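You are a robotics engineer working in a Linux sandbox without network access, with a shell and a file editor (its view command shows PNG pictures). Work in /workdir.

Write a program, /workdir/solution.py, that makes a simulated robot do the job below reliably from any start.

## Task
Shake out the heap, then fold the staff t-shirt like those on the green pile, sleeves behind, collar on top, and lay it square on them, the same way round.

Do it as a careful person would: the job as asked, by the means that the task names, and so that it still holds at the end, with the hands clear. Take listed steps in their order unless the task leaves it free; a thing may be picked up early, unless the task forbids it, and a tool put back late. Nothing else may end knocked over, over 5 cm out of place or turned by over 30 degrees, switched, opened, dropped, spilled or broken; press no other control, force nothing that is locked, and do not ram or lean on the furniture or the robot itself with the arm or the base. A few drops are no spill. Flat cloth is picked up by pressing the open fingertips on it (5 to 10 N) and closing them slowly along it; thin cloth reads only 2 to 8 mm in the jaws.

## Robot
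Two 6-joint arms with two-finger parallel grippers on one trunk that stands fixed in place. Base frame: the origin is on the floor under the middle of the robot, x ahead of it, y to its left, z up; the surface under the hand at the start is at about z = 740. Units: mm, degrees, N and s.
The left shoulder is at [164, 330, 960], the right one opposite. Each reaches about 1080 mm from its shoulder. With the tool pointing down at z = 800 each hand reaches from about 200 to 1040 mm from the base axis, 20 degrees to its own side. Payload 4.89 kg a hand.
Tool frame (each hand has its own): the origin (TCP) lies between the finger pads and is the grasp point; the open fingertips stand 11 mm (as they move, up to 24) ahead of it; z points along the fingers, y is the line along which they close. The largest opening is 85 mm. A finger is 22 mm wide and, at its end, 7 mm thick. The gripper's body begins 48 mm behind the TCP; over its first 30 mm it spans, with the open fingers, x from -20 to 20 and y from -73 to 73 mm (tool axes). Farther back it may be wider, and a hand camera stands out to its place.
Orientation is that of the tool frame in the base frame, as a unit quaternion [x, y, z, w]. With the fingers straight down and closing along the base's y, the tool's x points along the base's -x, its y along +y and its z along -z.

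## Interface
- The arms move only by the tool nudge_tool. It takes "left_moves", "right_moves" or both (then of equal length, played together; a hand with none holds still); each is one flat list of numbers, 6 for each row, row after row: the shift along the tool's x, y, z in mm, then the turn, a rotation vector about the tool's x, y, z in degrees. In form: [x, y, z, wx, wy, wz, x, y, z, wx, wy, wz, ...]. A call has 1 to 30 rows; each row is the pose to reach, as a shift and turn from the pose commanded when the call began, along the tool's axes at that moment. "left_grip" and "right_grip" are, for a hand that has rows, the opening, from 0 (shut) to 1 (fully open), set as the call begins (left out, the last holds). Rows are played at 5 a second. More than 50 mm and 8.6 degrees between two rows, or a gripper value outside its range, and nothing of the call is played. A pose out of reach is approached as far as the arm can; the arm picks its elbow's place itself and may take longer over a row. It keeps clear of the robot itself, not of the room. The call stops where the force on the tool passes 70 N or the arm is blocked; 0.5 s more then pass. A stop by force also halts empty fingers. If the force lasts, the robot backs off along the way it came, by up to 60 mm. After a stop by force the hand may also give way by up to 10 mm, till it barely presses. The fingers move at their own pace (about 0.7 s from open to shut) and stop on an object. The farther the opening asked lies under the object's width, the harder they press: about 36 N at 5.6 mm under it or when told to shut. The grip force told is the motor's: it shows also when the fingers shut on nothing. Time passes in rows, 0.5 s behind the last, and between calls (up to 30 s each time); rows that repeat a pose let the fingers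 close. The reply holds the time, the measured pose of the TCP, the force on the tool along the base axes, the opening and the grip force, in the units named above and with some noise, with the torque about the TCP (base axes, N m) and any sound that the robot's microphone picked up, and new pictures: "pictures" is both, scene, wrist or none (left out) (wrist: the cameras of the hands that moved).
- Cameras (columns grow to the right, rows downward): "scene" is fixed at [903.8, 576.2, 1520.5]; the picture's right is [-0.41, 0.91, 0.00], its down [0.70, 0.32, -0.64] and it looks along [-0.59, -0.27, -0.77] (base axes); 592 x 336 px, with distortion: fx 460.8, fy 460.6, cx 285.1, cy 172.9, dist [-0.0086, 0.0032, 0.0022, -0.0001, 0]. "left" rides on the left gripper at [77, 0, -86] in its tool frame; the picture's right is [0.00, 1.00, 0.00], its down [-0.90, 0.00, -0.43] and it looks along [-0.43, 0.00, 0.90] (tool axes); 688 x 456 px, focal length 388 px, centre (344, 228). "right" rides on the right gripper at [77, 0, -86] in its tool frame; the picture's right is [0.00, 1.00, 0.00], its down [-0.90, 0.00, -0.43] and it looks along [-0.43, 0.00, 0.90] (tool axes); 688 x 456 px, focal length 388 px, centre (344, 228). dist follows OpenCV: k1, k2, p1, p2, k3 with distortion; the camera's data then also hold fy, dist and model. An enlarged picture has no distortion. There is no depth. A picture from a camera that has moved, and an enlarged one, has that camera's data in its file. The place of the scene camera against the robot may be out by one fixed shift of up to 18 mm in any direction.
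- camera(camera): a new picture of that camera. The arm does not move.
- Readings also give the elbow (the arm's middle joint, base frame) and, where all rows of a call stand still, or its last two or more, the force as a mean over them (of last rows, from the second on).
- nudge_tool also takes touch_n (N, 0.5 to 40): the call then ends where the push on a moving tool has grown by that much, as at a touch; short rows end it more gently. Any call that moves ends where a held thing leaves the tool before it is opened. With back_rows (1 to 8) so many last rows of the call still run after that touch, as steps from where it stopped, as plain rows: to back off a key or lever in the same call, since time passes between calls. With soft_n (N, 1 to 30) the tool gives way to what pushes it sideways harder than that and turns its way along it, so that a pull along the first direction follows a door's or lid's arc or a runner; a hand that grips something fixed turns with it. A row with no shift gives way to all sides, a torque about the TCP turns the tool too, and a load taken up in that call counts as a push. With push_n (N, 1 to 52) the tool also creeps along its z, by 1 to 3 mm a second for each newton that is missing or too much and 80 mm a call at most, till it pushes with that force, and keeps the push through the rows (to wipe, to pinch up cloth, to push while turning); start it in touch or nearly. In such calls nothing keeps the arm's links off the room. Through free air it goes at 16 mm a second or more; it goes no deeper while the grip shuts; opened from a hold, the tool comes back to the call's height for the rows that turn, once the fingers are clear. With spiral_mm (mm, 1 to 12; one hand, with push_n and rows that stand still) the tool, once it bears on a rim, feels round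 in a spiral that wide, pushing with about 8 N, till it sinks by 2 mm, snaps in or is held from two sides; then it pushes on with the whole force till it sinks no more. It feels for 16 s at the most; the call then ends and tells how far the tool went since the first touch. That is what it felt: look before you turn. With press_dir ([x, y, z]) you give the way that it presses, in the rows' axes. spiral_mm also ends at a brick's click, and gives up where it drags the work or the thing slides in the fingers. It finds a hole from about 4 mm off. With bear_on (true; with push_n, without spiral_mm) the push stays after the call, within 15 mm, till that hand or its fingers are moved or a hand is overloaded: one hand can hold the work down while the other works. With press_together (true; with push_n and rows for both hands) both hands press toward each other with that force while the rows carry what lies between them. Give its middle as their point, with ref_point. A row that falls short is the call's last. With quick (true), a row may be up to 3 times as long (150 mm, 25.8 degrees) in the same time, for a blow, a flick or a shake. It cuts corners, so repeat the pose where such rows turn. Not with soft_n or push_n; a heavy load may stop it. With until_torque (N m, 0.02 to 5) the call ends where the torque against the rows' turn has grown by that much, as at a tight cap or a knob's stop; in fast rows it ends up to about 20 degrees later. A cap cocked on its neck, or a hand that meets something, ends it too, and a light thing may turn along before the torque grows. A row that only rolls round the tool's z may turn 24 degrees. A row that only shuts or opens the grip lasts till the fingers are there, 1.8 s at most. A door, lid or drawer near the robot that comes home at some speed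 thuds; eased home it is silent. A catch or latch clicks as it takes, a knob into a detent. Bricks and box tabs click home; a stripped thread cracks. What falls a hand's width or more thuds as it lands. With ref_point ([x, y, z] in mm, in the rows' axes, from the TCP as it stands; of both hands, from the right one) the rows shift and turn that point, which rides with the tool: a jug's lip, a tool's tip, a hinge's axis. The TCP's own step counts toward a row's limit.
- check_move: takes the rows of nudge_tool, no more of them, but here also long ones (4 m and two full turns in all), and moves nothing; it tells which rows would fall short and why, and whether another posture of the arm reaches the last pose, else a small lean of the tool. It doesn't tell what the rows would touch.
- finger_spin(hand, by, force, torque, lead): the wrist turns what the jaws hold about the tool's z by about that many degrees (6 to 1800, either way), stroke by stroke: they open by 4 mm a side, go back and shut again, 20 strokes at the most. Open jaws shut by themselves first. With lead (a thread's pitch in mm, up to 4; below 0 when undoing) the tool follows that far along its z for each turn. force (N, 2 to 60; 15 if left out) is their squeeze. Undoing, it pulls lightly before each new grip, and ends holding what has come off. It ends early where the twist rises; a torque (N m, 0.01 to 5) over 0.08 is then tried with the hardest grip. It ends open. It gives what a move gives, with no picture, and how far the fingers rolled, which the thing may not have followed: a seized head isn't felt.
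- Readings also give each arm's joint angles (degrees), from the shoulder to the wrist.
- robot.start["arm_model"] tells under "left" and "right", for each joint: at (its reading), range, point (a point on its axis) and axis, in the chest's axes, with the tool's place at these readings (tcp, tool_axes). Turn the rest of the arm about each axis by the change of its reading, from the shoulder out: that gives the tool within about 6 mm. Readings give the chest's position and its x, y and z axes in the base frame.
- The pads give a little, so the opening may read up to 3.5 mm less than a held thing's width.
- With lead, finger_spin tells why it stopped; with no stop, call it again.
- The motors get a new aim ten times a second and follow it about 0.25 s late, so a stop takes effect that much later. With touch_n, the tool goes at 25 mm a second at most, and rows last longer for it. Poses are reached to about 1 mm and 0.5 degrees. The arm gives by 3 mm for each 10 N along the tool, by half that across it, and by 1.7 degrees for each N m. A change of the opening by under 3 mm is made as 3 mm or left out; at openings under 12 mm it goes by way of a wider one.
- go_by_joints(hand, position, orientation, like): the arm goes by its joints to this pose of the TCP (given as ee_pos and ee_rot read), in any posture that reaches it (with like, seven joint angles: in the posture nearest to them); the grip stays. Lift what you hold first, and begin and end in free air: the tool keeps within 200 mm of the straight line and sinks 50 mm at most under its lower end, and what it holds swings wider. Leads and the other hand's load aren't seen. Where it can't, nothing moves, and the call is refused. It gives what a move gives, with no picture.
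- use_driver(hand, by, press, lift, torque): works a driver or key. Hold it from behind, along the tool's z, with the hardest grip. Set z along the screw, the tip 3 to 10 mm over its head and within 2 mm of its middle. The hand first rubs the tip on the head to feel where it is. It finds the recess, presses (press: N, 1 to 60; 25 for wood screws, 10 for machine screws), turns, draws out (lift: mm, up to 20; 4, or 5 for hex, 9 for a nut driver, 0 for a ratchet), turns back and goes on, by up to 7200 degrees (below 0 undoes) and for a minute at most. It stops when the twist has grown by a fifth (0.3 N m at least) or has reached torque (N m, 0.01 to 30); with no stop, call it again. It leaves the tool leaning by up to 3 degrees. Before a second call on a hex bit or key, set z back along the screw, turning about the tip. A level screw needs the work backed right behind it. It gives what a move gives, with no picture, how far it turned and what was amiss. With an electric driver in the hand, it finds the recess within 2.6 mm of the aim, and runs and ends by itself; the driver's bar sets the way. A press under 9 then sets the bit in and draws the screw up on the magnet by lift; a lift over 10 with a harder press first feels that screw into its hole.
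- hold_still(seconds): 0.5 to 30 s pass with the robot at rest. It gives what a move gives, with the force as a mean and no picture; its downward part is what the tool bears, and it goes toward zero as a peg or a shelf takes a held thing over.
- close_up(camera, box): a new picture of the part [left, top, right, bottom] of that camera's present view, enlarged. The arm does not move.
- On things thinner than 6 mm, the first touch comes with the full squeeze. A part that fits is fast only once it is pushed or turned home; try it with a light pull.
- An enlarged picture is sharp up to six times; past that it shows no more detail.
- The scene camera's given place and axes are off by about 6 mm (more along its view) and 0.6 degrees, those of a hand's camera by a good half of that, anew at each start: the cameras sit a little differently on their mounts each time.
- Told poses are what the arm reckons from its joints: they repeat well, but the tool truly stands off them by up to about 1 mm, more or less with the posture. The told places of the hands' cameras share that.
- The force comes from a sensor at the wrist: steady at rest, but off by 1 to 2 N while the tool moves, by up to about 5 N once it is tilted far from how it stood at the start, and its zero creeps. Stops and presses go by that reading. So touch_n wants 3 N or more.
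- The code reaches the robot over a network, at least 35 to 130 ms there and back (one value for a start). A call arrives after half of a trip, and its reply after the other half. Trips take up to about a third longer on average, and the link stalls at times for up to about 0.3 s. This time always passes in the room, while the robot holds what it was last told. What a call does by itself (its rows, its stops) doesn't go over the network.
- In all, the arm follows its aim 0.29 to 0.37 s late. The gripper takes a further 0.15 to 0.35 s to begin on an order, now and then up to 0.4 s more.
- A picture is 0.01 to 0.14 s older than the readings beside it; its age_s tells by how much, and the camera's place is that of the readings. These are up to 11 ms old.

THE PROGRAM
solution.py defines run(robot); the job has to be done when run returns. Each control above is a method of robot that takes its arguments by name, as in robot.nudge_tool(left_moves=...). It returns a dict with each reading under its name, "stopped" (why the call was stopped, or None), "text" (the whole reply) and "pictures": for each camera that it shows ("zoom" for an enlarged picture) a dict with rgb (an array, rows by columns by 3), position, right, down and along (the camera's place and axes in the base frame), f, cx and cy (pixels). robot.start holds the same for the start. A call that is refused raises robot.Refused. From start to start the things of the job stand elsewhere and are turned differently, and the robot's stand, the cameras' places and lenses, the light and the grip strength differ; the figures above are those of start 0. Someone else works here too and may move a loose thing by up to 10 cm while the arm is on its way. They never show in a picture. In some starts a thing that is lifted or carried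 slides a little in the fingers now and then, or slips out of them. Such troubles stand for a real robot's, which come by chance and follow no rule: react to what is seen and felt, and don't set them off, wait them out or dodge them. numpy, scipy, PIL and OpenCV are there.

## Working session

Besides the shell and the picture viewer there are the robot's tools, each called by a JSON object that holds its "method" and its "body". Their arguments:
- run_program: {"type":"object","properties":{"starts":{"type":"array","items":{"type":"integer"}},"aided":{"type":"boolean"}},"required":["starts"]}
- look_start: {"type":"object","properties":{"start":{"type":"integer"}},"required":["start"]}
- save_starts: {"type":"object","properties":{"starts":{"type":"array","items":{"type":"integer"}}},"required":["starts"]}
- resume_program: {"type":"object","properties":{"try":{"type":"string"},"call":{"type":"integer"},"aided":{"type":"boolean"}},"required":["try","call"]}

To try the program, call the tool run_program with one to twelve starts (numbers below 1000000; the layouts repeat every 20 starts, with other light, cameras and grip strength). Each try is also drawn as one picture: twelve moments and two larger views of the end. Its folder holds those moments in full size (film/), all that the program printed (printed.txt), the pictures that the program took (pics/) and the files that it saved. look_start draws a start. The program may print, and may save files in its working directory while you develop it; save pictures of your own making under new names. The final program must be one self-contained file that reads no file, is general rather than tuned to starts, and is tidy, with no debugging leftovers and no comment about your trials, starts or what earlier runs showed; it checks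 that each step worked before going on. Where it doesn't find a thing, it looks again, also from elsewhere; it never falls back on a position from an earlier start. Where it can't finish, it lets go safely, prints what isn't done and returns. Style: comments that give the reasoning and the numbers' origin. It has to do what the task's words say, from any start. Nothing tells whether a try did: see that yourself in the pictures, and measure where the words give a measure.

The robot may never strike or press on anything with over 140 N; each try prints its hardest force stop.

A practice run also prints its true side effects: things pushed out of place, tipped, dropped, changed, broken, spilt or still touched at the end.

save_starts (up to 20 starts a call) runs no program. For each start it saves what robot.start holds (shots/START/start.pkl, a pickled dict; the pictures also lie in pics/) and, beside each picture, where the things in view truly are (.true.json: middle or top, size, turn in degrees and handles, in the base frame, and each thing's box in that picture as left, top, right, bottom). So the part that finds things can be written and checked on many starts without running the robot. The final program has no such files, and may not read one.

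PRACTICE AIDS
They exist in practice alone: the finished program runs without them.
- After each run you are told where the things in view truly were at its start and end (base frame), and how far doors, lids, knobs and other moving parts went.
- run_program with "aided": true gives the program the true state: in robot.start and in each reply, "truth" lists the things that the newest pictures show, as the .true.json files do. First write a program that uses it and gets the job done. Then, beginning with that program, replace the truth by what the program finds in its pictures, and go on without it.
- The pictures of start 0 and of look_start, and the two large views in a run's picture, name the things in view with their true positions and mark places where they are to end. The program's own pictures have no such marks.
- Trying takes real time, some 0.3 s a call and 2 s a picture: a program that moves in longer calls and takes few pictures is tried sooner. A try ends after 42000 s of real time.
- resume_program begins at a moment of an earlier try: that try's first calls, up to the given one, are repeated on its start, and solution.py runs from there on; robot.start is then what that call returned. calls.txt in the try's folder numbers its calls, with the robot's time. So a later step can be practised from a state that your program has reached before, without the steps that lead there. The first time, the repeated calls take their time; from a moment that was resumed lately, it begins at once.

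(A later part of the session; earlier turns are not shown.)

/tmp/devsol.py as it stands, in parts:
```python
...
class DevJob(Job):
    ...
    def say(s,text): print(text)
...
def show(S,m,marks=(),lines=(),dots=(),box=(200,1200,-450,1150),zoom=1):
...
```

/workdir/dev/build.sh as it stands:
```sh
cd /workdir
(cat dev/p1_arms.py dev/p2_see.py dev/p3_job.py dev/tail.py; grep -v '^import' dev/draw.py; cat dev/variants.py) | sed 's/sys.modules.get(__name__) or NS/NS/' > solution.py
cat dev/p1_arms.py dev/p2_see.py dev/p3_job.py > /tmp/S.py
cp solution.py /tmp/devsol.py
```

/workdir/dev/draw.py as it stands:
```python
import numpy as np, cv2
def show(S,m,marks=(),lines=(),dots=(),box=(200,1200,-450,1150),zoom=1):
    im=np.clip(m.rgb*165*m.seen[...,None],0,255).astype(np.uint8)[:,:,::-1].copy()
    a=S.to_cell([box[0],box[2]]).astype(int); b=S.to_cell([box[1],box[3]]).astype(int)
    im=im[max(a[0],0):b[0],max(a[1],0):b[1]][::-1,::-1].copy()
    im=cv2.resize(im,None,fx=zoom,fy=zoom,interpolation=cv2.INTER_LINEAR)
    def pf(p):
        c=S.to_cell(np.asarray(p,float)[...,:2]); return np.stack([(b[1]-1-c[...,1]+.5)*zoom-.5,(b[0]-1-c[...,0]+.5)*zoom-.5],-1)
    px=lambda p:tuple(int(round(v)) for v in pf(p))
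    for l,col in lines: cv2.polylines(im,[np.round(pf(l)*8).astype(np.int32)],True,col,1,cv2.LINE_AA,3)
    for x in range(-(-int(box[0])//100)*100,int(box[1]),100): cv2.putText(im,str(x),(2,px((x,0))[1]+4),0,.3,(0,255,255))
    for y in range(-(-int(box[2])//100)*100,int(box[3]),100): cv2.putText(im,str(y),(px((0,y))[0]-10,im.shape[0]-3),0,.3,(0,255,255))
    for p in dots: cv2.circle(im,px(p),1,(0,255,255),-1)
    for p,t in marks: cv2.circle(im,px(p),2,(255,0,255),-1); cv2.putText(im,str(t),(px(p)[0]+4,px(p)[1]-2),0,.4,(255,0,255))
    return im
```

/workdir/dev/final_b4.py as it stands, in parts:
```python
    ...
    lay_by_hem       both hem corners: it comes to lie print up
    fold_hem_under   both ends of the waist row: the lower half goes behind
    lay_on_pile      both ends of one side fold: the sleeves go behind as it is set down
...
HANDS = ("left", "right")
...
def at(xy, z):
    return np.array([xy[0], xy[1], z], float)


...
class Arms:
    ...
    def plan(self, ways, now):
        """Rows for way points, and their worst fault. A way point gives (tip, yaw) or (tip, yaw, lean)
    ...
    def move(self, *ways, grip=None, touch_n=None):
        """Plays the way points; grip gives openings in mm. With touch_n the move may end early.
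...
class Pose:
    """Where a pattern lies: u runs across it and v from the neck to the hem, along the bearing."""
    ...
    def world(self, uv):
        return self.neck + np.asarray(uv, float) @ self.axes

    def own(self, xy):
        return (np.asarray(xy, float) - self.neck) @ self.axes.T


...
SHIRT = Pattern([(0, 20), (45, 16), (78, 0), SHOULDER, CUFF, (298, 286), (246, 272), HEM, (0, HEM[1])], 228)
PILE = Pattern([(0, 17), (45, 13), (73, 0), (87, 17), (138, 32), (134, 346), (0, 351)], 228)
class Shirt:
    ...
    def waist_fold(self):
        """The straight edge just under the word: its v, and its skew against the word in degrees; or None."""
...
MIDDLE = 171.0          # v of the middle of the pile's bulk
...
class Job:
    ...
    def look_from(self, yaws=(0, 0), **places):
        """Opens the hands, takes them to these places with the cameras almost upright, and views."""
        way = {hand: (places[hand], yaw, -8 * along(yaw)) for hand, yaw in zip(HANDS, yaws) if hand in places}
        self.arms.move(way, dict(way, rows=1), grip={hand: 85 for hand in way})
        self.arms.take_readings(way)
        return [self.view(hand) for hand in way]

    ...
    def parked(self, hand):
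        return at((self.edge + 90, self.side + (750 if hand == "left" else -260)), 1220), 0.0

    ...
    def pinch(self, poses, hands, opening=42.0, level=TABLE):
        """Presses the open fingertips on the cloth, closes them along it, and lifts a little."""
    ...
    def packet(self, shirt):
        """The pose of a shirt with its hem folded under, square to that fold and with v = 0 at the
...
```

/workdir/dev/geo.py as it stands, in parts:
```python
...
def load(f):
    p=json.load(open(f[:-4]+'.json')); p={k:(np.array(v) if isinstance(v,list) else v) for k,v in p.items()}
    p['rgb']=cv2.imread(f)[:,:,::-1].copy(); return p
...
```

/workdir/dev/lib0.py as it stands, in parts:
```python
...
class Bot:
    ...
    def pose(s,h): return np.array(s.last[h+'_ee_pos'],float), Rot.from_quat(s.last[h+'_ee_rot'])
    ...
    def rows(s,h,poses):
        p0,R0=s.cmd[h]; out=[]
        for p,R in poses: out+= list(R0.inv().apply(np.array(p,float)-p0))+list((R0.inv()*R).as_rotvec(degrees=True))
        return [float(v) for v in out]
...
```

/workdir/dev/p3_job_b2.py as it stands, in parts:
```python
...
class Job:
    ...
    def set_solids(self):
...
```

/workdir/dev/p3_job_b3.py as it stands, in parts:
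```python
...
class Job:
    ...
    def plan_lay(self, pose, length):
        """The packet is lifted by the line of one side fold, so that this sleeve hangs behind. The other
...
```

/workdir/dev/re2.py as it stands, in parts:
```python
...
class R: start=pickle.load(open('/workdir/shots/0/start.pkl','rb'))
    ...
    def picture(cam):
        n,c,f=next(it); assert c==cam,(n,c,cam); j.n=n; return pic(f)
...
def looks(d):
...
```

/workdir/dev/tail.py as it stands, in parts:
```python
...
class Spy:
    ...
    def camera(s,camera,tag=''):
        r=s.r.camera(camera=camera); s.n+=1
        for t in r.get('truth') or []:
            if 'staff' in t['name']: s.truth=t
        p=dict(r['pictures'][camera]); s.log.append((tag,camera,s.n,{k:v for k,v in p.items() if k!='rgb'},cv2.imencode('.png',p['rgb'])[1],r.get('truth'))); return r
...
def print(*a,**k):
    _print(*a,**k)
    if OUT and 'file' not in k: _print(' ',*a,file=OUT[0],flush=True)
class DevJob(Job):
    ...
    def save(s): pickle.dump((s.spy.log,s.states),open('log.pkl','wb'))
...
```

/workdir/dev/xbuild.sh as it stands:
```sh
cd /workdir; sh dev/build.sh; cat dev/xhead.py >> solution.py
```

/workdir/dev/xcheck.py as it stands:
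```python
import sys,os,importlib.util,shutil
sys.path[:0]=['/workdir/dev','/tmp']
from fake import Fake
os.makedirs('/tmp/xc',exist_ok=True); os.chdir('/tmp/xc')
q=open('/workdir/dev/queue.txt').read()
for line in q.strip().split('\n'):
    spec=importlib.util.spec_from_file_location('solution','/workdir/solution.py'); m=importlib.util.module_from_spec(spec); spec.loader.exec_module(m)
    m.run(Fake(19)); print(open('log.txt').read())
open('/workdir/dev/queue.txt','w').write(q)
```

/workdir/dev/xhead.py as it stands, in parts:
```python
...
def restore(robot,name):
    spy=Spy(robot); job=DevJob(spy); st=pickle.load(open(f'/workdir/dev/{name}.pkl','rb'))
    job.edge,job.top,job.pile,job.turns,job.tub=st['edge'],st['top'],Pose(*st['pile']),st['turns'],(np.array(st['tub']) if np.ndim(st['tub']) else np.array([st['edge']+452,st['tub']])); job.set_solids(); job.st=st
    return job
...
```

View /tmp/m.png

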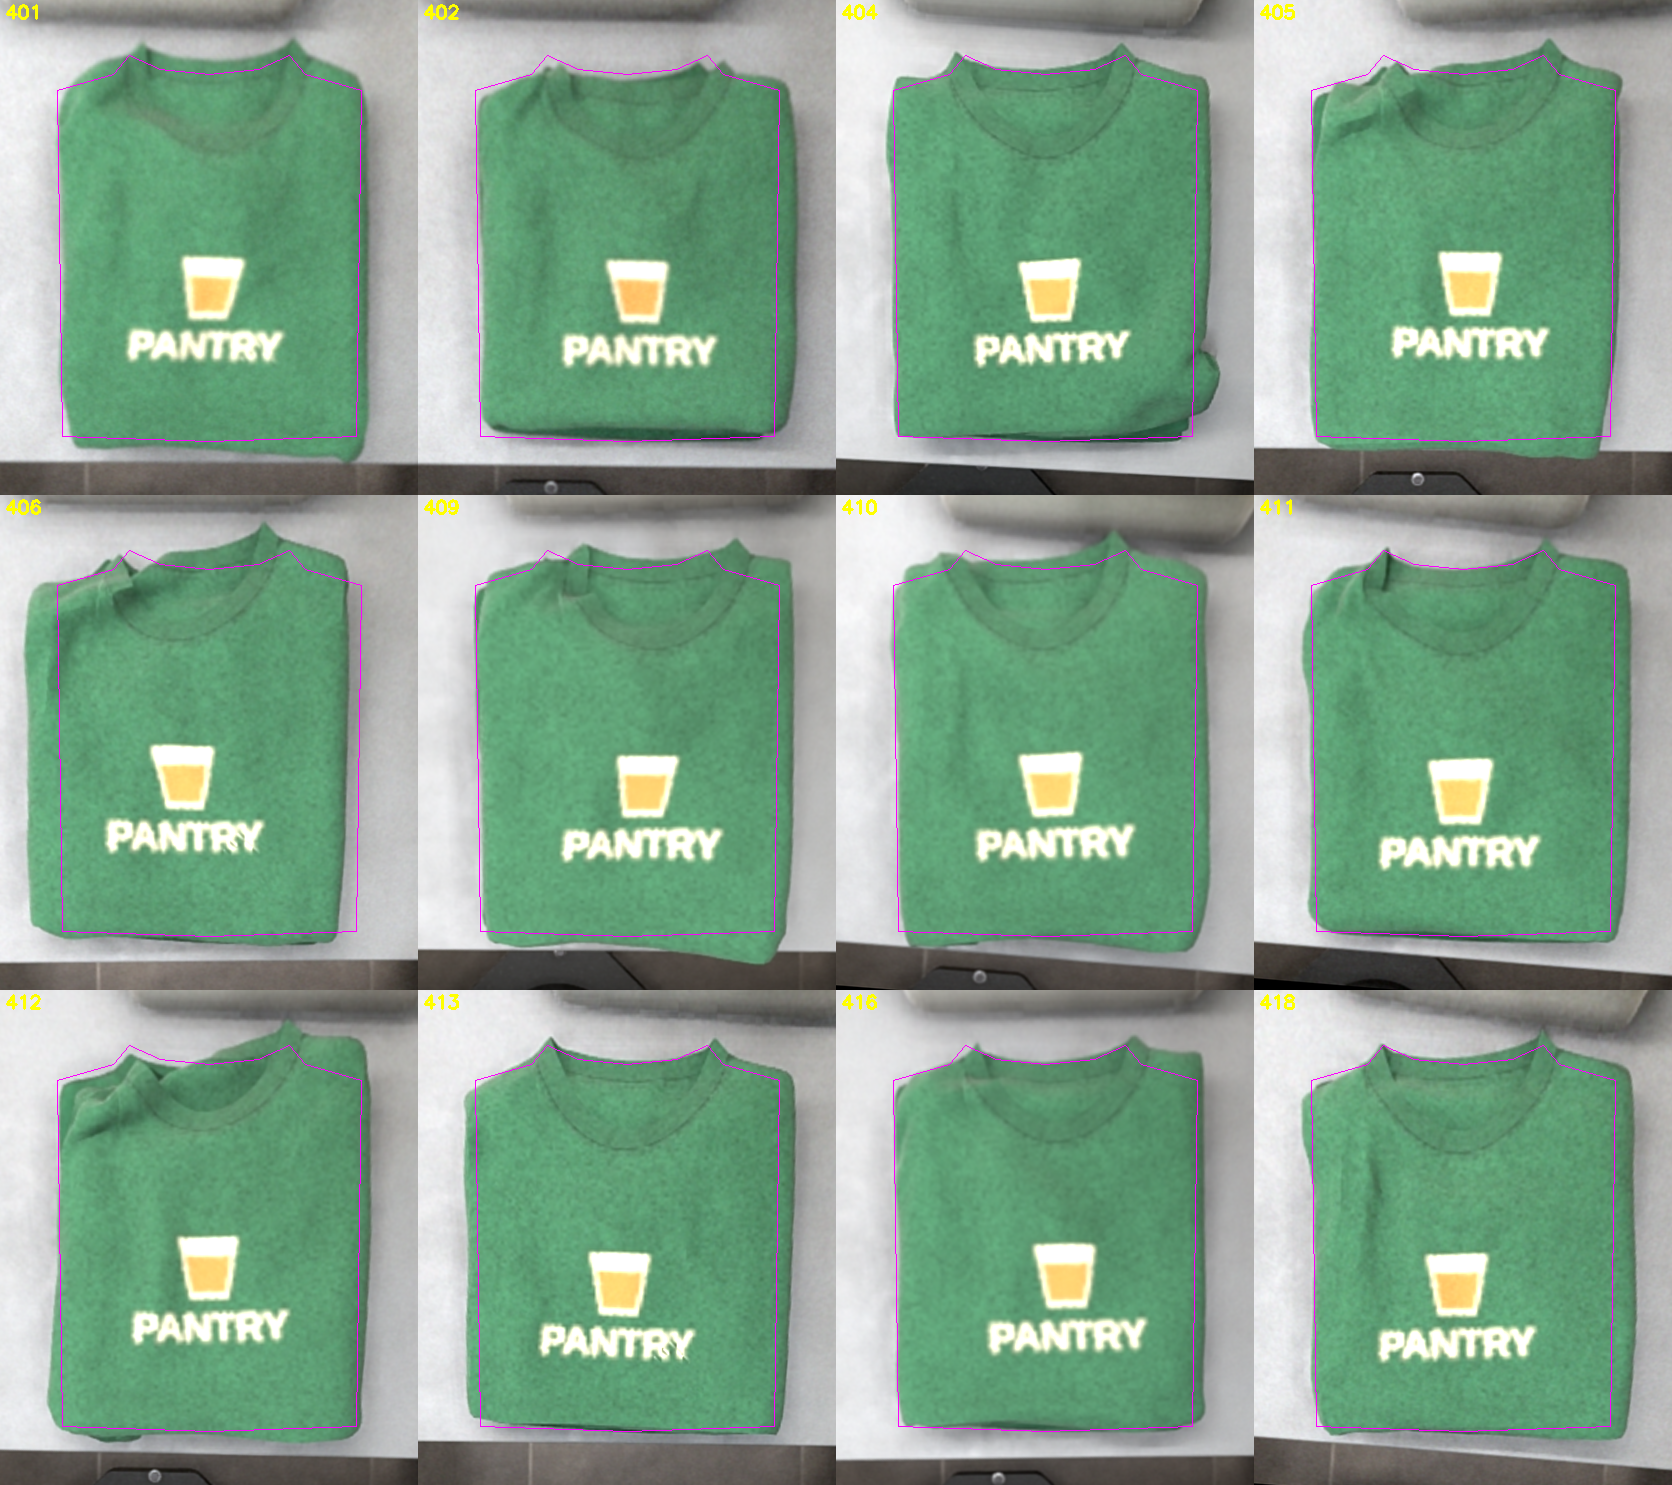

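```bash
cd /workdir; python - <<'E'
import json,glob
for s in (0,6):
    for f in sorted(glob.glob(f'shots/{s}/pics/*.true.json')):
        for t in json.load(open(f))['things']:
            if 'fold' in t['name']: print(s,t)
E
cat > dev/sheet2.py <<'E'
from re2 import *
ims=[]
for a in sys.argv[2:]:
    s,_,ks=a.partition(':'); d='/workdir/runs/%s_start%s'%(sys.argv[1],s); L=[(t,j.n,j.pile,x,j) for t,j,x in looks(d) if t=='look']
    for k,(t,n,pile,sh,j) in enumerate(L):
        if ks and str(k) not in ks.split(',') and str(k-len(L)) not in ks.split(','): continue
        if sh is None: continue
        lines=[(pile.world(S.PILE.corners),(255,128,0)),(sh.pose.world(S.SHIRT.corners),(0,0,255))]
        if sh.printed: lines.append((sh.printed.world([(-243,S.FOLDED_LENGTH),(243,S.FOLDED_LENGTH)]),(255,255,0)))
        im=show(S,sh.chart,[],lines,sh.pose.world(sh.matched),box=(j.edge-60,j.edge+620,j.side-100,j.side+900)); im=cv2.resize(im,(490,333),interpolation=cv2.INTER_AREA); cv2.putText(im,f'{s}:{k}',(5,18),0,.6,(0,255,255),2); ims.append(im)
        f=sh.printed and sh.waist_fold(); p=f and j.packet(sh)
        print(s,k,'spread %.2f'%sh.spread,sh.face,'fold',f and np.round(f,1),'packet',p and (sh.printed.own(p[0].neck).round(),round(p[1])))
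while len(ims)%4: ims.append(0*ims[0])
cv2.imwrite('/tmp/m.png',np.vstack([np.hstack(ims[i:i+4]) for i in range(0,len(ims),4)]))
E
cd dev; python sheet2.py 026 $(for s in 401 402 404 405 406 409 410 411 412 413 416 418; do echo $s:-2,-1; done)
```

```text
0 {'name': 'folded green t-shirt', 'centre': [585.0, -94.0, 769.0], 'size': [286.0, 372.0, 20.0], 'yaw': -89.0, 'tilt': 0, 'foot_top_z': [760.0, 779.0]}
0 {'name': 'folded green t-shirt', 'centre': [591.0, -102.0, 749.0], 'size': [286.0, 372.0, 20.0], 'yaw': -91.0, 'tilt': 0, 'foot_top_z': [736.0, 762.0]}
0 {'name': 'folded green t-shirt', 'centre': [585.0, -94.0, 769.0], 'size': [286.0, 372.0, 20.0], 'yaw': -89.0, 'tilt': 0, 'foot_top_z': [760.0, 779.0], 'box': [0, 46, 330, 360]}
0 {'name': 'folded green t-shirt', 'centre': [591.0, -102.0, 749.0], 'size': [286.0, 372.0, 20.0], 'yaw': -91.0, 'tilt': 0, 'foot_top_z': [736.0, 762.0], 'box': [9, 38, 318, 121]}
0 {'name': 'folded green t-shirt', 'centre': [585.0, -94.0, 769.0], 'size': [286.0, 372.0, 20.0], 'yaw': -89.0, 'tilt': 0, 'foot_top_z': [760.0, 779.0], 'box': [-26, 126, 160, 288]}
0 {'name': 'folded green t-shirt', 'centre': [591.0, -102.0, 749.0], 'size': [286.0, 372.0, 20.0], 'yaw': -91.0, 'tilt': 0, 'foot_top_z': [736.0, 762.0], 'box': [17, 164, 162, 289]}
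6 {'name': 'folded green t-shirt', 'centre': [685.0, -125.0, 769.0], 'size': [286.0, 372.0, 20.0], 'yaw': -90.0, 'tilt': 0, 'foot_top_z': [760.0, 779.0]}
6 {'name': 'folded green t-shirt', 'centre': [685.0, -125.0, 769.0], 'size': [286.0, 372.0, 20.0], 'yaw': -90.0, 'tilt': 0, 'foot_top_z': [760.0, 779.0], 'box': [45, 153, 307, 388]}
6 {'name': 'folded green t-shirt', 'centre': [685.0, -125.0, 769.0], 'size': [286.0, 372.0, 20.0], 'yaw': -90.0, 'tilt': 0, 'foot_top_z': [760.0, 779.0], 'box': [354, 141, 545, 279]}
401 8 spread 0.94 front fold None packet None
401 9 spread 0.54 None fold [373.9   0.7] packet (array([3., 4.]), 370)
402 5 spread 0.93 front fold None packet None
402 6 spread 0.50 None fold [352.8   1.9] packet (array([11.,  4.]), 349)
404 3 spread 0.98 front fold None packet None
404 4 spread 0.53 None fold [ 3.596e+02 -3.000e-01] packet (array([  2., -10.]), 370)
405 3 spread 0.95 front fold None packet None
405 4 spread 0.54 None fold [371.1   1.2] packet (array([  5., -10.]), 381)
406 3 spread 0.91 front fold None packet None
406 4 spread 0.54 None fold [371.   -0.4] packet (array([-2., -5.]), 376)
409 2 spread 0.98 front fold None packet None
409 3 spread 0.54 None fold [372.5  -2.2] packet (array([-9., -6.]), 379)
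410 3 spread 0.89 front fold None packet None
410 4 spread 0.53 None fold [366.9   0.4] packet (array([ 2., -8.]), 375)
411 7 spread 0.98 front fold None packet None
411 8 spread 0.51 None fold [351.2  -1.1] packet (array([-6., -6.]), 357)
412 3 spread 0.92 front fold None packet None
412 4 spread 0.55 None fold [373.   1.] packet (array([  4., -10.]), 383)
413 5 spread 0.99 front fold None packet None
413 6 spread 0.52 None fold [357.6  -0. ] packet (array([ 0., -5.]), 363)
416 3 spread 0.93 front fold None packet None
416 4 spread 0.51 None fold [357.6   0. ] packet (array([ 9., -6.]), 364)
418 5 spread 0.98 front fold None packet None
418 6 spread 0.52 None fold [360.   -0.9] packet (array([-16.,  -8.]), 368)
```

View /tmp/m.png

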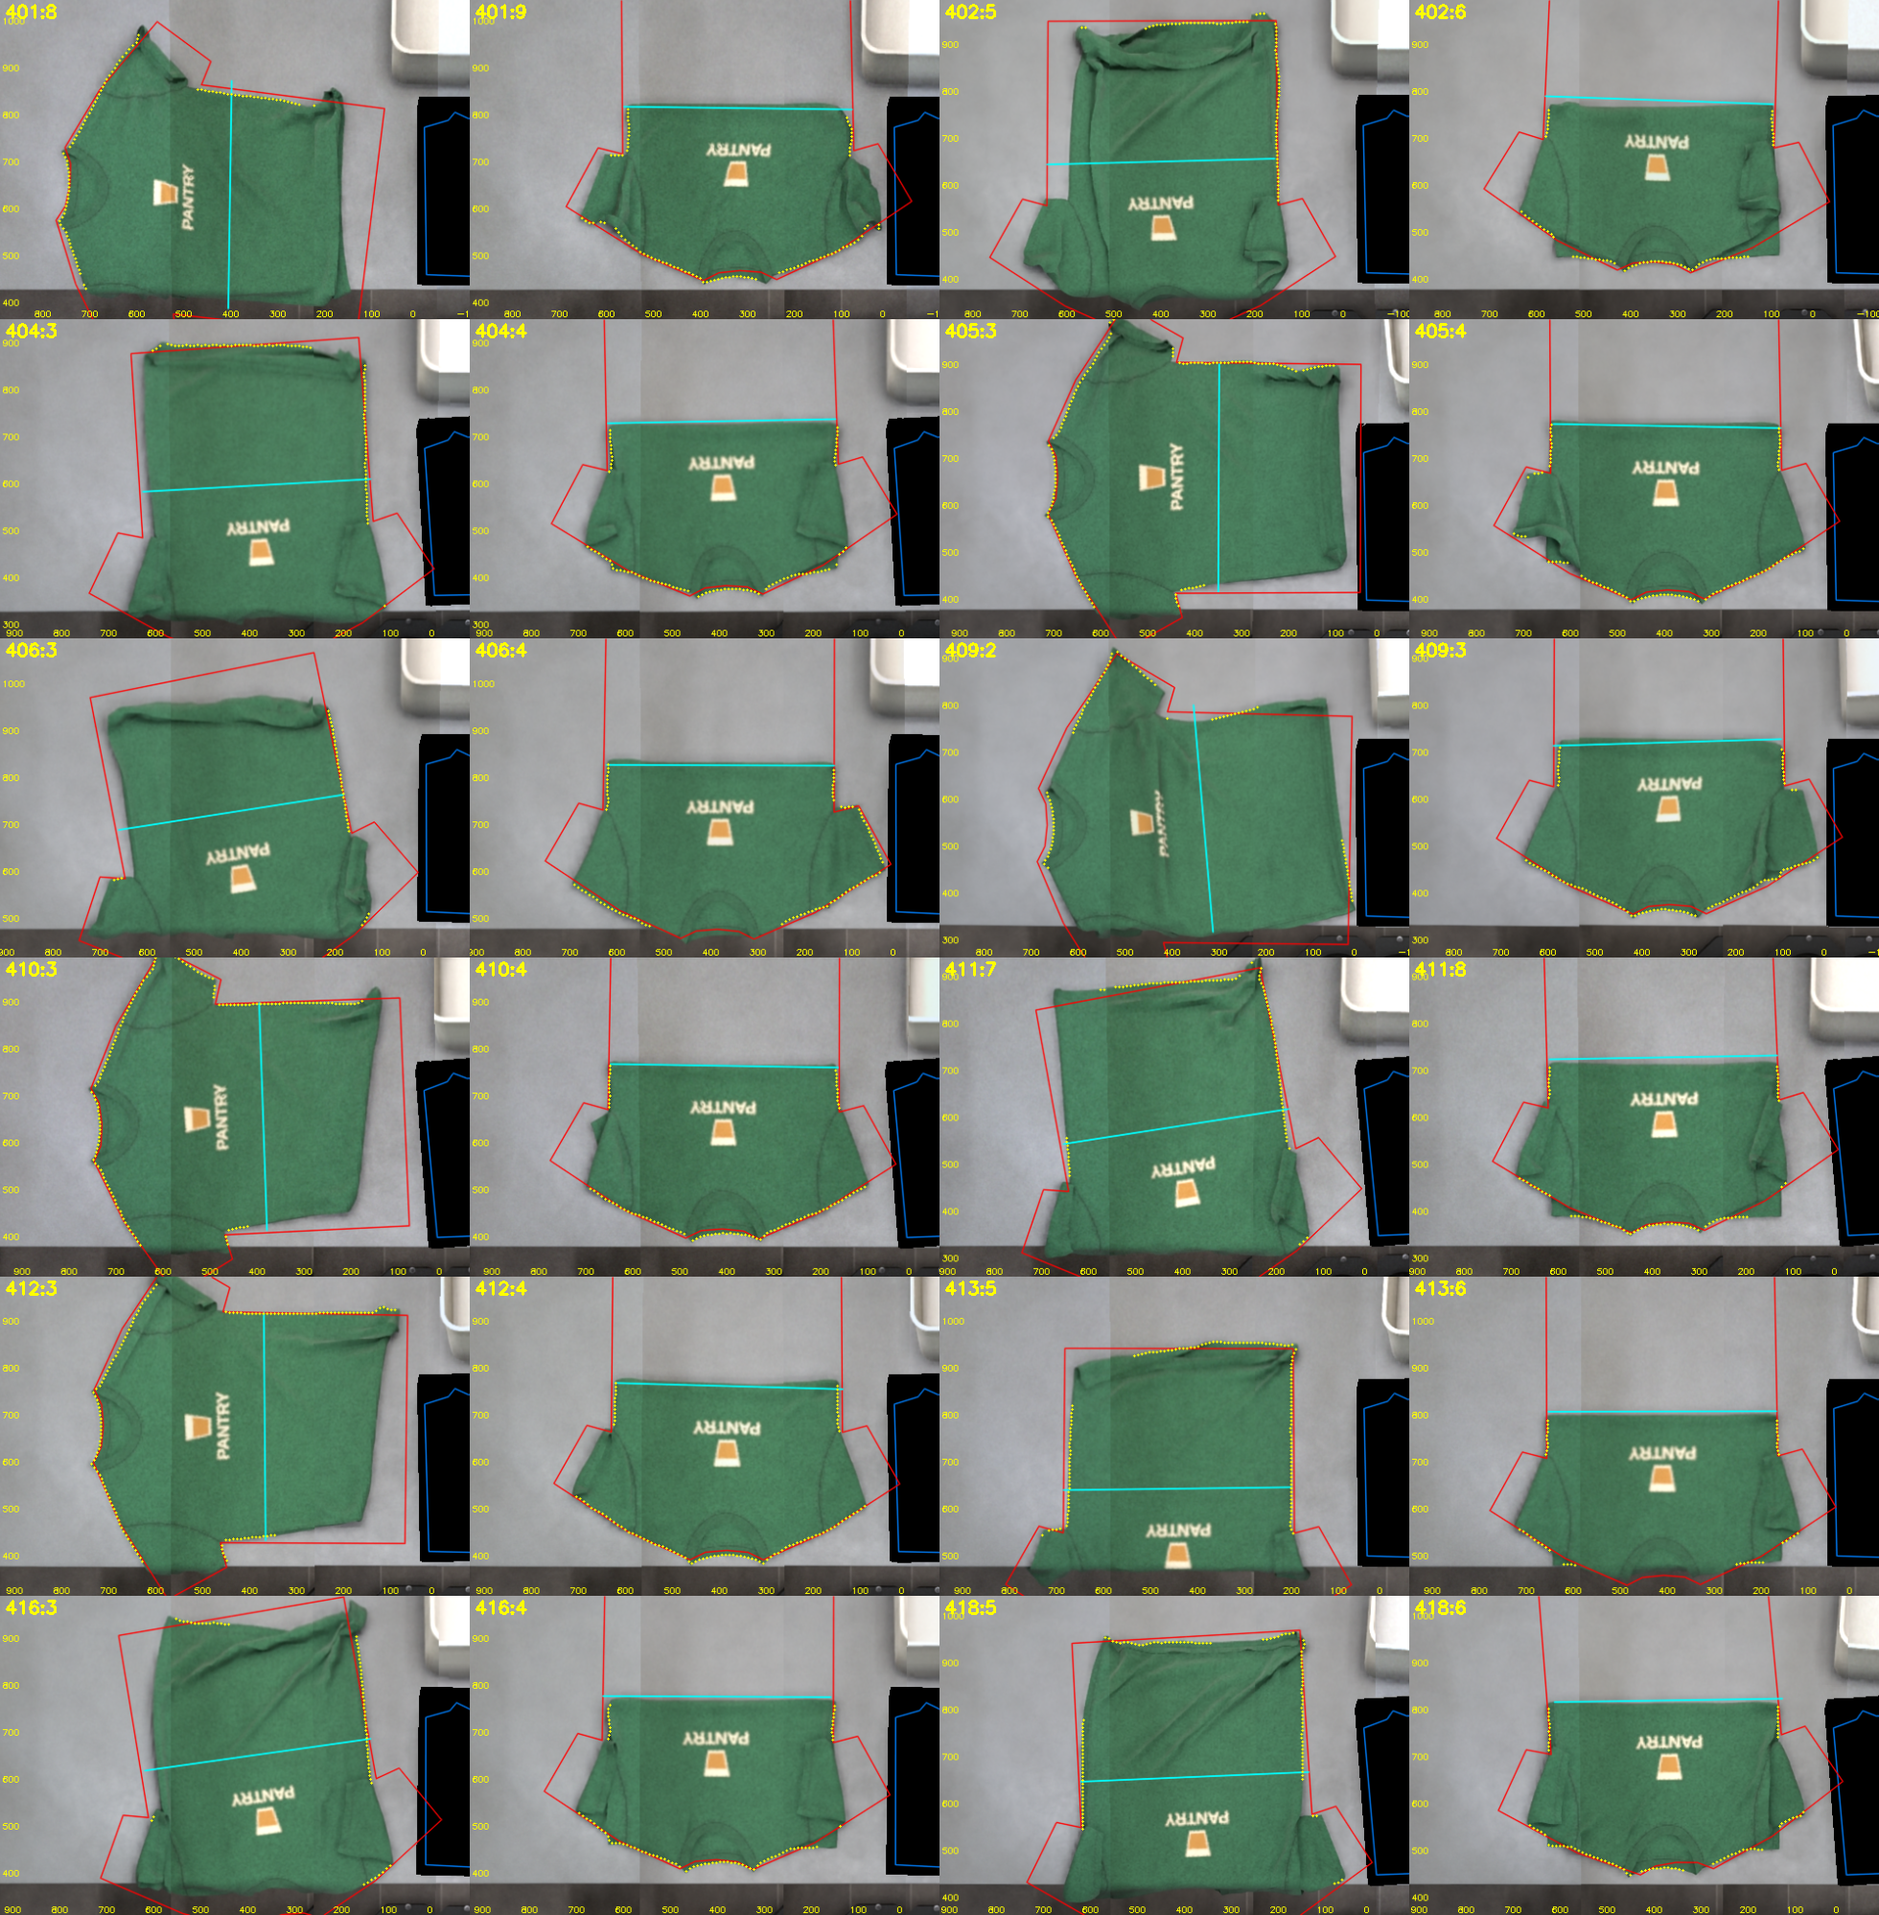

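```bash
cd /workdir; grep -n "FOLDED_LENGTH, FOLDED_HALF" dev/p3_job_b3.py dev/p3_job_b2.py; grep -h "packet: fold (" runs/024_*/printed.txt runs/022_*/printed.txt | sed 's/np.float64//g' | cut -c1-110; cat > dev/layplan.py <<'E'
from re2 import *
for s in sys.argv[2:]:
    d='/workdir/runs/%s_start%s'%(sys.argv[1],s)
    for t,j,x in looks(d):
        if t=='look': sh=x; pile=j.pile
    j.pile=pile; j.set_solids()
    j.arms.now={'left':(S.at((j.edge+110,j.side+90),1240),0,np.array([-8.,0])),'right':(S.at((j.edge+110,j.side-150),1240),0,np.array([-8.,0]))}
    poses,lay,leave,side=j.plan_lay(*j.packet(sh)); rows,f=j.arms.plan(lay+leave,poses)
    print(s,'fault',round(f),'rows',len(rows),'tub',j.tub.round())
    for k in (-26,-20,-16,-13,-11,-7,-4,-3,-2,-1):
        r=rows[k]; print('   ',k,*[f"{h[0]}: uv{pile.own(r[h][0][:2]).round()} z{r[h][0][2]-j.top:.0f} yaw{r[h][1]:.0f} lean{r[h][2].round()}" for h in S.HANDS])
E
cd dev; python layplan.py 026 406 413 404; tail -12 ../runs/026_start406/calls.txt; ls ../runs/026_start406/film
```

```text
dev/p3_job_b3.py:6:FOLDED_LENGTH, FOLDED_HALF = 368.0, 140.0
dev/p3_job_b2.py:5:FOLDED_LENGTH, FOLDED_HALF = 360.0, 140.0
packet: fold ((364.89785543590193), (-0.7965844937107475)) (array([  1., -12.]), (376.89785543590193))
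packet: fold ((367.26315983662903), (0.4118257615901226)) (array([ 7., -8.]), (375.26315983662903))
packet: fold ((358.3132729045434), (0.7303611985480843)) (array([11.,  0.]), (358.3132729045434))
packet: fold ((363.1598325075445), (0.7526289392801156)) (array([ 5., -6.]), (369.1598325075445))
packet: fold ((359.98194180932455), (0.4093210355247294)) (array([-0., -8.]), (367.98194180932455))
packet: fold ((356.2846611118344), (1.245088204750724)) (array([ -4., -10.]), (366.2846611118344))
packet: fold ((361.9912094376616), (-1.383238104786267)) (array([-4., -5.]), (366.9912094376616))
packet: fold ((373.9267791257309), (0.158150091980471)) None
packet: fold ((365.11216154902365), (0.9190036841309329)) (array([  9., -12.]), (377.11216154902365))
packet: fold ((369.73809054722943), (-0.5017101906699803)) (array([-5., -4.]), (373.73809054722943))
packet: fold ((362.21004227502186), (-1.917155660355152)) (array([-9., -2.]), (364.21004227502186))
406 fault 2 rows 53 tub [922.  66.]
    -26 l: uv[-137.  335.] z290 yaw14 lean[ -1. -56.] r: uv[-137.   96.] z290 yaw164 lean[ -0. -42.]
    -20 l: uv[-72. 335.] z193 yaw14 lean[ -1. -56.] r: uv[-72.  96.] z193 yaw164 lean[ -1. -56.]
    -16 l: uv[ 40. 335.] z94 yaw14 lean[ -1. -56.] r: uv[40. 96.] z94 yaw164 lean[ -0. -42.]
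    -13 l: uv[ 96. 335.] z30 yaw14 lean[ -1. -56.] r: uv[96. 96.] z30 yaw164 lean[ -0. -30.]
    -11 l: uv[ 97. 335.] z15 yaw14 lean[ -1. -56.] r: uv[96. 96.] z15 yaw164 lean[ -0. -30.]
    -7 l: uv[108. 335.] z15 yaw14 lean[ -1. -56.] r: uv[108.  96.] z15 yaw164 lean[ -0. -28.]
    -4 l: uv[136. 335.] z15 yaw14 lean[ -1. -56.] r: uv[136.  96.] z15 yaw164 lean[ -0. -22.]
    -3 l: uv[146. 335.] z15 yaw14 lean[ -1. -56.] r: uv[146.  96.] z15 yaw164 lean[ -0. -20.]
    -2 l: uv[146. 335.] z55 yaw14 lean[ -1. -56.] r: uv[146.  96.] z55 yaw164 lean[ -0. -20.]
    -1 l: uv[146. 335.] z95 yaw14 lean[ -1. -56.] r: uv[146.  96.] z95 yaw164 lean[ -0. -20.]
413 fault 3 rows 53 tub [892.  -8.]
    -26 l: uv[-137.  328.] z290 yaw15 lean[  0. -56.] r: uv[-137.   81.] z290 yaw165 lean[ -0. -42.]
    -20 l: uv[-72. 328.] z193 yaw15 lean[  0. -56.] r: uv[-72.  81.] z193 yaw165 lean[  0. -56.]
    -16 l: uv[ 40. 328.] z94 yaw15 lean[  0. -56.] r: uv[40. 81.] z94 yaw165 lean[ -0. -30.]
    -13 l: uv[ 96. 328.] z30 yaw15 lean[  0. -56.] r: uv[96. 81.] z30 yaw165 lean[ -0. -30.]
    -11 l: uv[ 97. 328.] z15 yaw15 lean[  0. -56.] r: uv[96. 81.] z15 yaw165 lean[ -0. -30.]
    -7 l: uv[108. 328.] z15 yaw15 lean[  0. -56.] r: uv[108.  81.] z15 yaw165 lean[  3. -29.]
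    -4 l: uv[136. 328.] z15 yaw15 lean[  0. -56.] r: uv[136.  81.] z15 yaw165 lean[ 12. -27.]
    -3 l: uv[146. 328.] z15 yaw15 lean[  0. -56.] r: uv[146.  81.] z15 yaw165 lean[ 15. -26.]
    -2 l: uv[146. 328.] z55 yaw15 lean[  0. -56.] r: uv[146.  81.] z55 yaw165 lean[ 15. -26.]
    -1 l: uv[146. 328.] z95 yaw15 lean[  0. -56.] r: uv[146.  81.] z95 yaw165 lean[ 15. -26.]
404 fault 0 rows 53 tub [764.  50.]
    -26 l: uv[-137.   86.] z290 yaw-177 lean[  3. -56.] r: uv[-137.  332.] z290 yaw3 lean[  3. -56.]
    -20 l: uv[-72.  86.] z193 yaw-177 lean[  3. -56.] r: uv[-72. 332.] z193 yaw3 lean[  3. -56.]
    -16 l: uv[40. 86.] z94 yaw-177 lean[  3. -56.] r: uv[ 40. 332.] z94 yaw3 lean[  3. -56.]
    -13 l: uv[96. 86.] z30 yaw-177 lean[  1. -49.] r: uv[ 96. 332.] z30 yaw3 lean[  1. -49.]
    -11 l: uv[96. 86.] z15 yaw-177 lean[ -0. -42.] r: uv[ 96. 332.] z15 yaw3 lean[ -0. -42.]
    -7 l: uv[108.  86.] z15 yaw-177 lean[ -0. -42.] r: uv[108. 332.] z15 yaw3 lean[ -0. -42.]
    -4 l: uv[136.  86.] z15 yaw-177 lean[ -0. -42.] r: uv[136. 332.] z15 yaw3 lean[ -0. -42.]
    -3 l: uv[146.  86.] z15 yaw-177 lean[ -0. -42.] r: uv[146. 332.] z15 yaw3 lean[ -0. -42.]
    -2 l: uv[146.  86.] z55 yaw-177 lean[ -0. -42.] r: uv[146. 332.] z55 yaw3 lean[ -0. -42.]
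    -1 l: uv[146.  86.] z95 yaw-177 lean[ -0. -42.] r: uv[146. 332.] z95 yaw3 lean[ -0. -42.]
74 130.9 s nudge_tool
75 131.0 s camera
76 135.4 s nudge_tool
77 140.1 s nudge_tool
78 141.6 s nudge_tool
79 148.4 s nudge_tool
80 151.5 s nudge_tool
81 155.3 s nudge_tool
82 160.5 s nudge_tool
83 162.6 s nudge_tool
84 162.7 s camera
85 162.9 s camera
00_0s.png
01_14s.png
02_25s.png
03_47s.png
04_58s.png
05_71s.png
06_83s.png
07_95s.png
08_108s.png
09_131s.png
10_148s.png
11_163s.png
```

View /workdir/runs/026_start406/film.png

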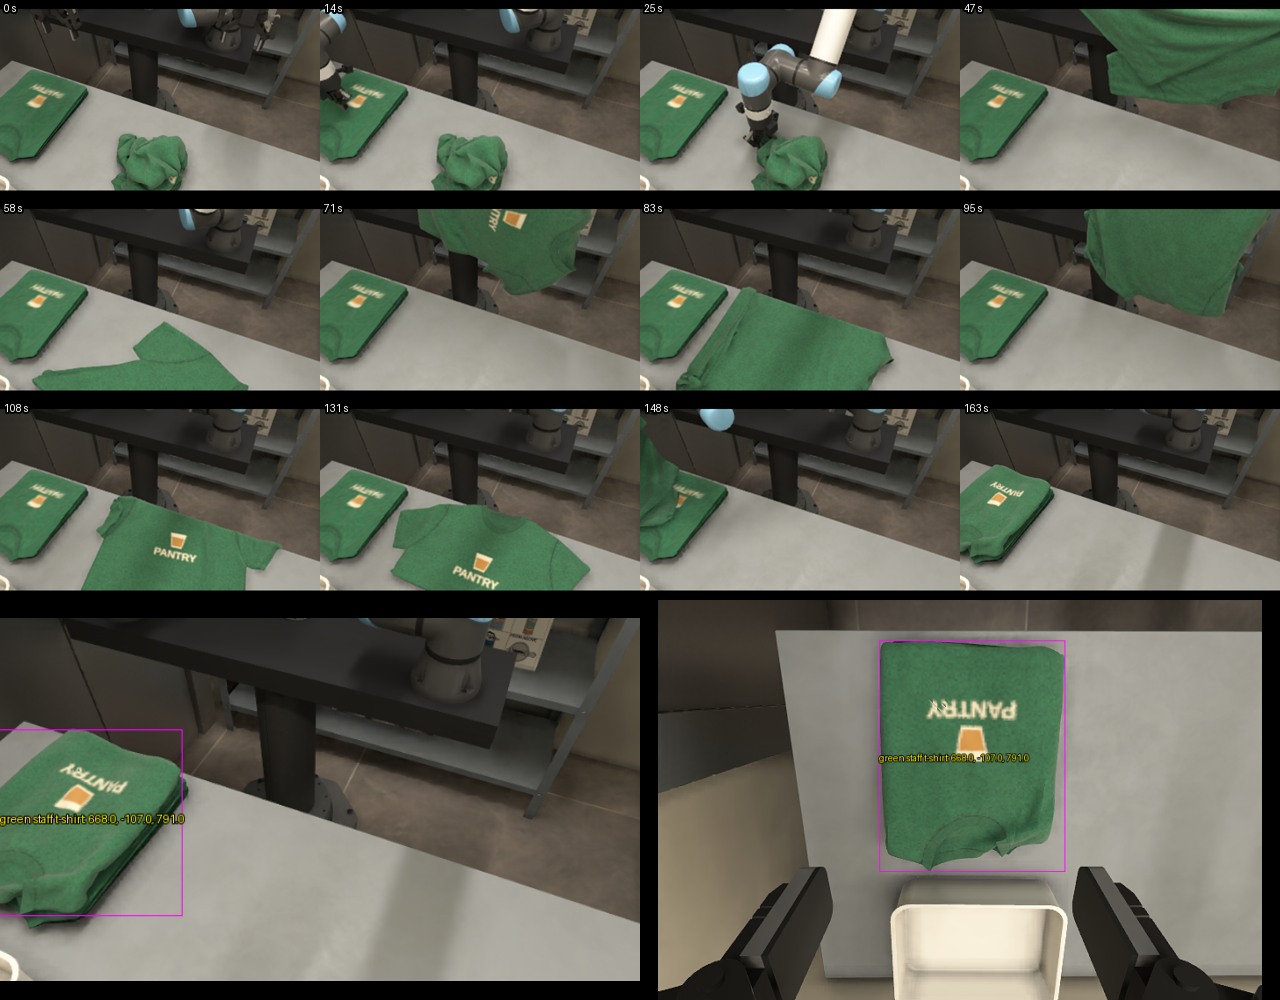

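```bash
cd /workdir; python - <<'E'
import cv2,numpy as np,glob
ims=[cv2.imread(f) for f in sorted(glob.glob('runs/026_start406/film/*.png'))]
print(ims[0].shape)
h,w=ims[0].shape[:2]
out=[cv2.resize(ims[k][int(h*.2):int(h*.95),:int(w*.36)],None,fx=2.2,fy=2.2,interpolation=cv2.INTER_CUBIC) for k in (0,9,10,11)]
cv2.imwrite('/tmp/m.png',np.hstack(out))
E
```

```text
(400, 640, 3)
```

View /tmp/m.png

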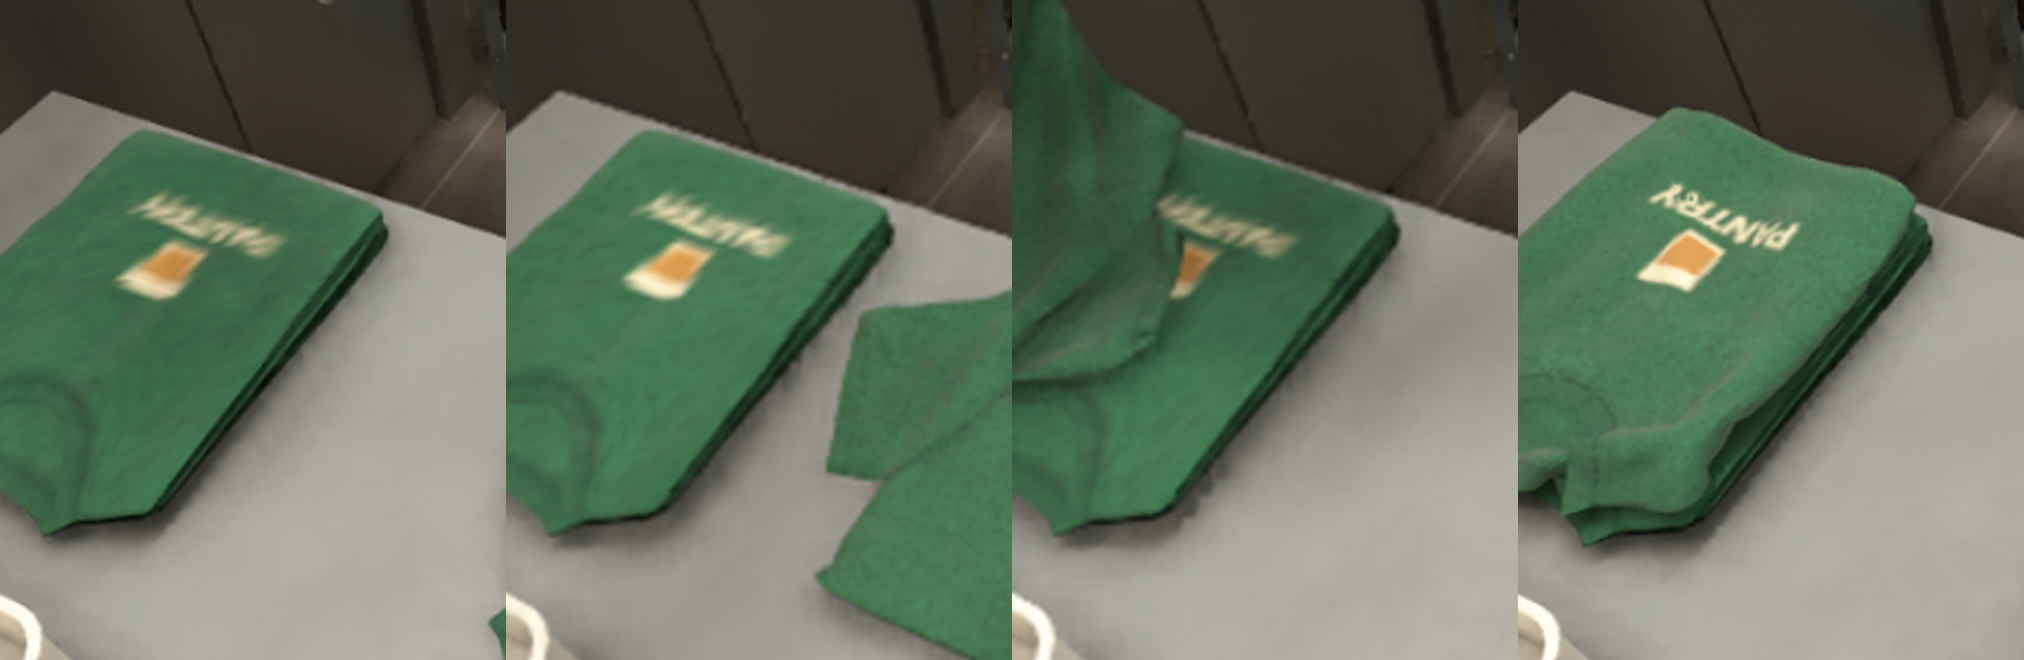

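```bash
cd /workdir/dev; cat > mkst.py <<'E'
from re2 import *
for s in sys.argv[2:]:
    d='/workdir/runs/%s_start%s'%(sys.argv[1],s)
    for t,j,x in looks(d):
        if t=='look': sh=x; pile=j.pile; n=j.n; tub=j.tub
    j.pile=pile; p,L=j.packet(sh)
    pickle.dump(dict(edge=j.edge,top=778.,pile=(pile.neck,pile.way),turns=j.turns,tub=tub,packet=(p.neck,p.way,L)),open(f'/workdir/dev/st{s}.pkl','wb')); print(s,'call',n,'length',round(L))
E
python mkst.py 026 402 404 405 406 412 413
cat > x.py <<'E'
def peek(job,tag):
    centre=job.pile.world((0,MIDDLE))
    views=job.look_from(left=at(centre+(-50,400),1230),right=at(centre+(-50,0),1230)); job.spy.camera('scene',tag); job.spy.camera('right',tag)
    t=job.spy.truth
    if t: job.say(f"{tag}: top {t['top_z']} centre {t['centre']} corners {t['corners']}")
    v=views[1]; k=1.1; uv=np.stack(np.meshgrid(np.arange(-190,190,1/k),np.arange(-50,400,1/k)),-1); uv[...,0]*=-1; W=job.pile.world(uv.reshape(-1,2)); q=(np.c_[W,np.full(len(W),job.top+14)]-v.position)@(v.lens@v.axes).T; q=(q[:,:2]/q[:,2:]).reshape(uv.shape).astype(np.float32)
    im=(cv2.remap(v.rgb,q[...,0],q[...,1],cv2.INTER_CUBIC)[:,:,::-1]*260).clip(0,255).astype(np.uint8).copy()
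    cv2.polylines(im,[((PILE.corners+(190,50))*k).round().astype(np.int32)],True,(255,0,255),1); cv2.putText(im,tag+(' %.0f'%t['top_z'] if t else ''),(5,18),0,.6,(0,255,255),2); job.k+=1; cv2.imwrite(f'x{job.k}_{tag}.png',im)
def sideview(job,tag):
    """the left camera looks at the pile from its left, low"""
    c=job.pile.world((0,MIDDLE)); job.arms.move(dict(left=(at(c+(0,470),job.top+130),90,(0,-50)),right=job.parked('right')),dict(left=(at(c+(0,470),job.top+130),90,(0,-50)),rows=2),grip={'left':85})
    job.k+=1; cv2.imwrite(f'x{job.k}_{tag}.png',job.arms.picture('left')['rgb'][:,:,::-1])
def pat(job,spots,z=12,opening=30,yaw=0):
    def o(uv,h,**p): return dict(right=(at(job.pile.world(uv),job.top+h),yaw),**p)
    ways=[dict(o(spots[0],130),left=job.parked('left'),speed=400)]
    for uv in spots: ways+=[o(uv,60,speed=300),o(uv,28,speed=150),o(uv,z,speed=50),o(uv,z,rows=2),o(uv,60,speed=200)]
    job.arms.move(*ways,o(spots[-1],120),grip={'right':opening})
def begin(name):
    job=restore(robot,name); job.steps=['fold_hem_under']; neck,way,L=job.st['packet']; return job,Pose(neck,way),L
def lay(name,pats=([(-116,332)],)):
    job,pose,L=begin(name)
    try:
        poses,lay,leave,side=job.plan_lay(pose,L)
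        job.pinch(poses,HANDS,opening=85); job.arms.move(*lay); job.arms.move(*leave,grip={h:20 for h in HANDS}); peek(job,'laid')
        for k,p in enumerate(pats): pat(job,[(side*u,v) for u,v in p]); peek(job,f'pat{k}')
    finally: job.save()
E
cd ..; sh dev/xbuild.sh; echo "lay('st404',([(-116,332)],[(-125,285),(-125,240)]))" > dev/queue.txt; timeout 200 python dev/xcheck.py 2>&1 | cut -c1-170 | tail -12; cat dev/queue.txt
```

```text
402 call 135 length 349
404 call 95 length 370
405 call 109 length 381
406 call 95 length 376
412 call 100 length 383
413 call 130 length 363
[1 move 16] t=3.8 real=0 l:[458, 249, 760] L4 F[0.0, 0.0, 0.0] w85.0 r:[701, 252, 760] L8 F[0.0, 0.0, 0.0] w85.0
[2 press_shut 6] t=5.6 real=0 l:[458, 249, 760] L4 F[0.0, 0.0, 0.0] w3.0 r:[701, 252, 760] L8 F[0.0, 0.0, 0.0] w3.0
[3 move 2] t=6.6 real=0 l:[458, 249, 790] L4 F[0.0, 0.0, 0.0] w3.0 r:[701, 252, 790] L8 F[0.0, 0.0, 0.0] w3.0
[4 move 30] t=13.2 real=0 l:[635, -267, 1051] L56 F[0.0, 0.0, 0.0] w3.0 r:[390, -280, 1051] L56 F[0.0, 0.0, 0.0] w3.0
[5 move 12] t=16.2 real=0 l:[622, 0, 811] L42 F[0.0, 0.0, 0.0] w3.0 r:[377, -13, 811] L42 F[0.0, 0.0, 0.0] w3.0
[6 move 11] t=19.0 real=0 l:[619, 50, 891] L42 F[0.0, 0.0, 0.0] w20.0 r:[374, 37, 891] L42 F[0.0, 0.0, 0.0] w20.0
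[7 move 11] t=21.8 real=0 l:[496, 284, 1254] L8 F[0.0, 0.0, 0.0] w85.0 r:[496, -116, 1254] L8 F[0.0, 0.0, 0.0] w85.0
[12 move 18] t=26.0 real=0 l:[420, 784, 1244] L0 F[0.0, 0.0, 0.0] w85.0 r:[388, -240, 922] L0 F[0.0, 0.0, 0.0] w30.000000000000004
[13 move 6] t=27.8 real=0 l:[496, 284, 1254] L8 F[0.0, 0.0, 0.0] w85.0 r:[496, -116, 1254] L8 F[0.0, 0.0, 0.0] w85.0
[18 move 27] t=33.8 real=1 l:[420, 784, 1244] L0 F[0.0, 0.0, 0.0] w85.0 r:[480, -244, 922] L0 F[0.0, 0.0, 0.0] w30.000000000000004
[19 move 6] t=35.6 real=1 l:[496, 284, 1254] L8 F[0.0, 0.0, 0.0] w85.0 r:[496, -116, 1254] L8 F[0.0, 0.0, 0.0] w85.0

lay('st404',([(-116,332)],[(-125,285),(-125,240)]))
```

```bash
cd /workdir; for s in 402 404 405 406 412 413; do echo $s $(grep camera runs/026_start$s/calls.txt | tail -3 | head -1); done
```

```text
402 110 206.3 s camera
404 75 130.3 s camera
405 86 164.0 s camera
406 75 131.0 s camera
412 79 149.1 s camera
413 104 198.1 s camera
```

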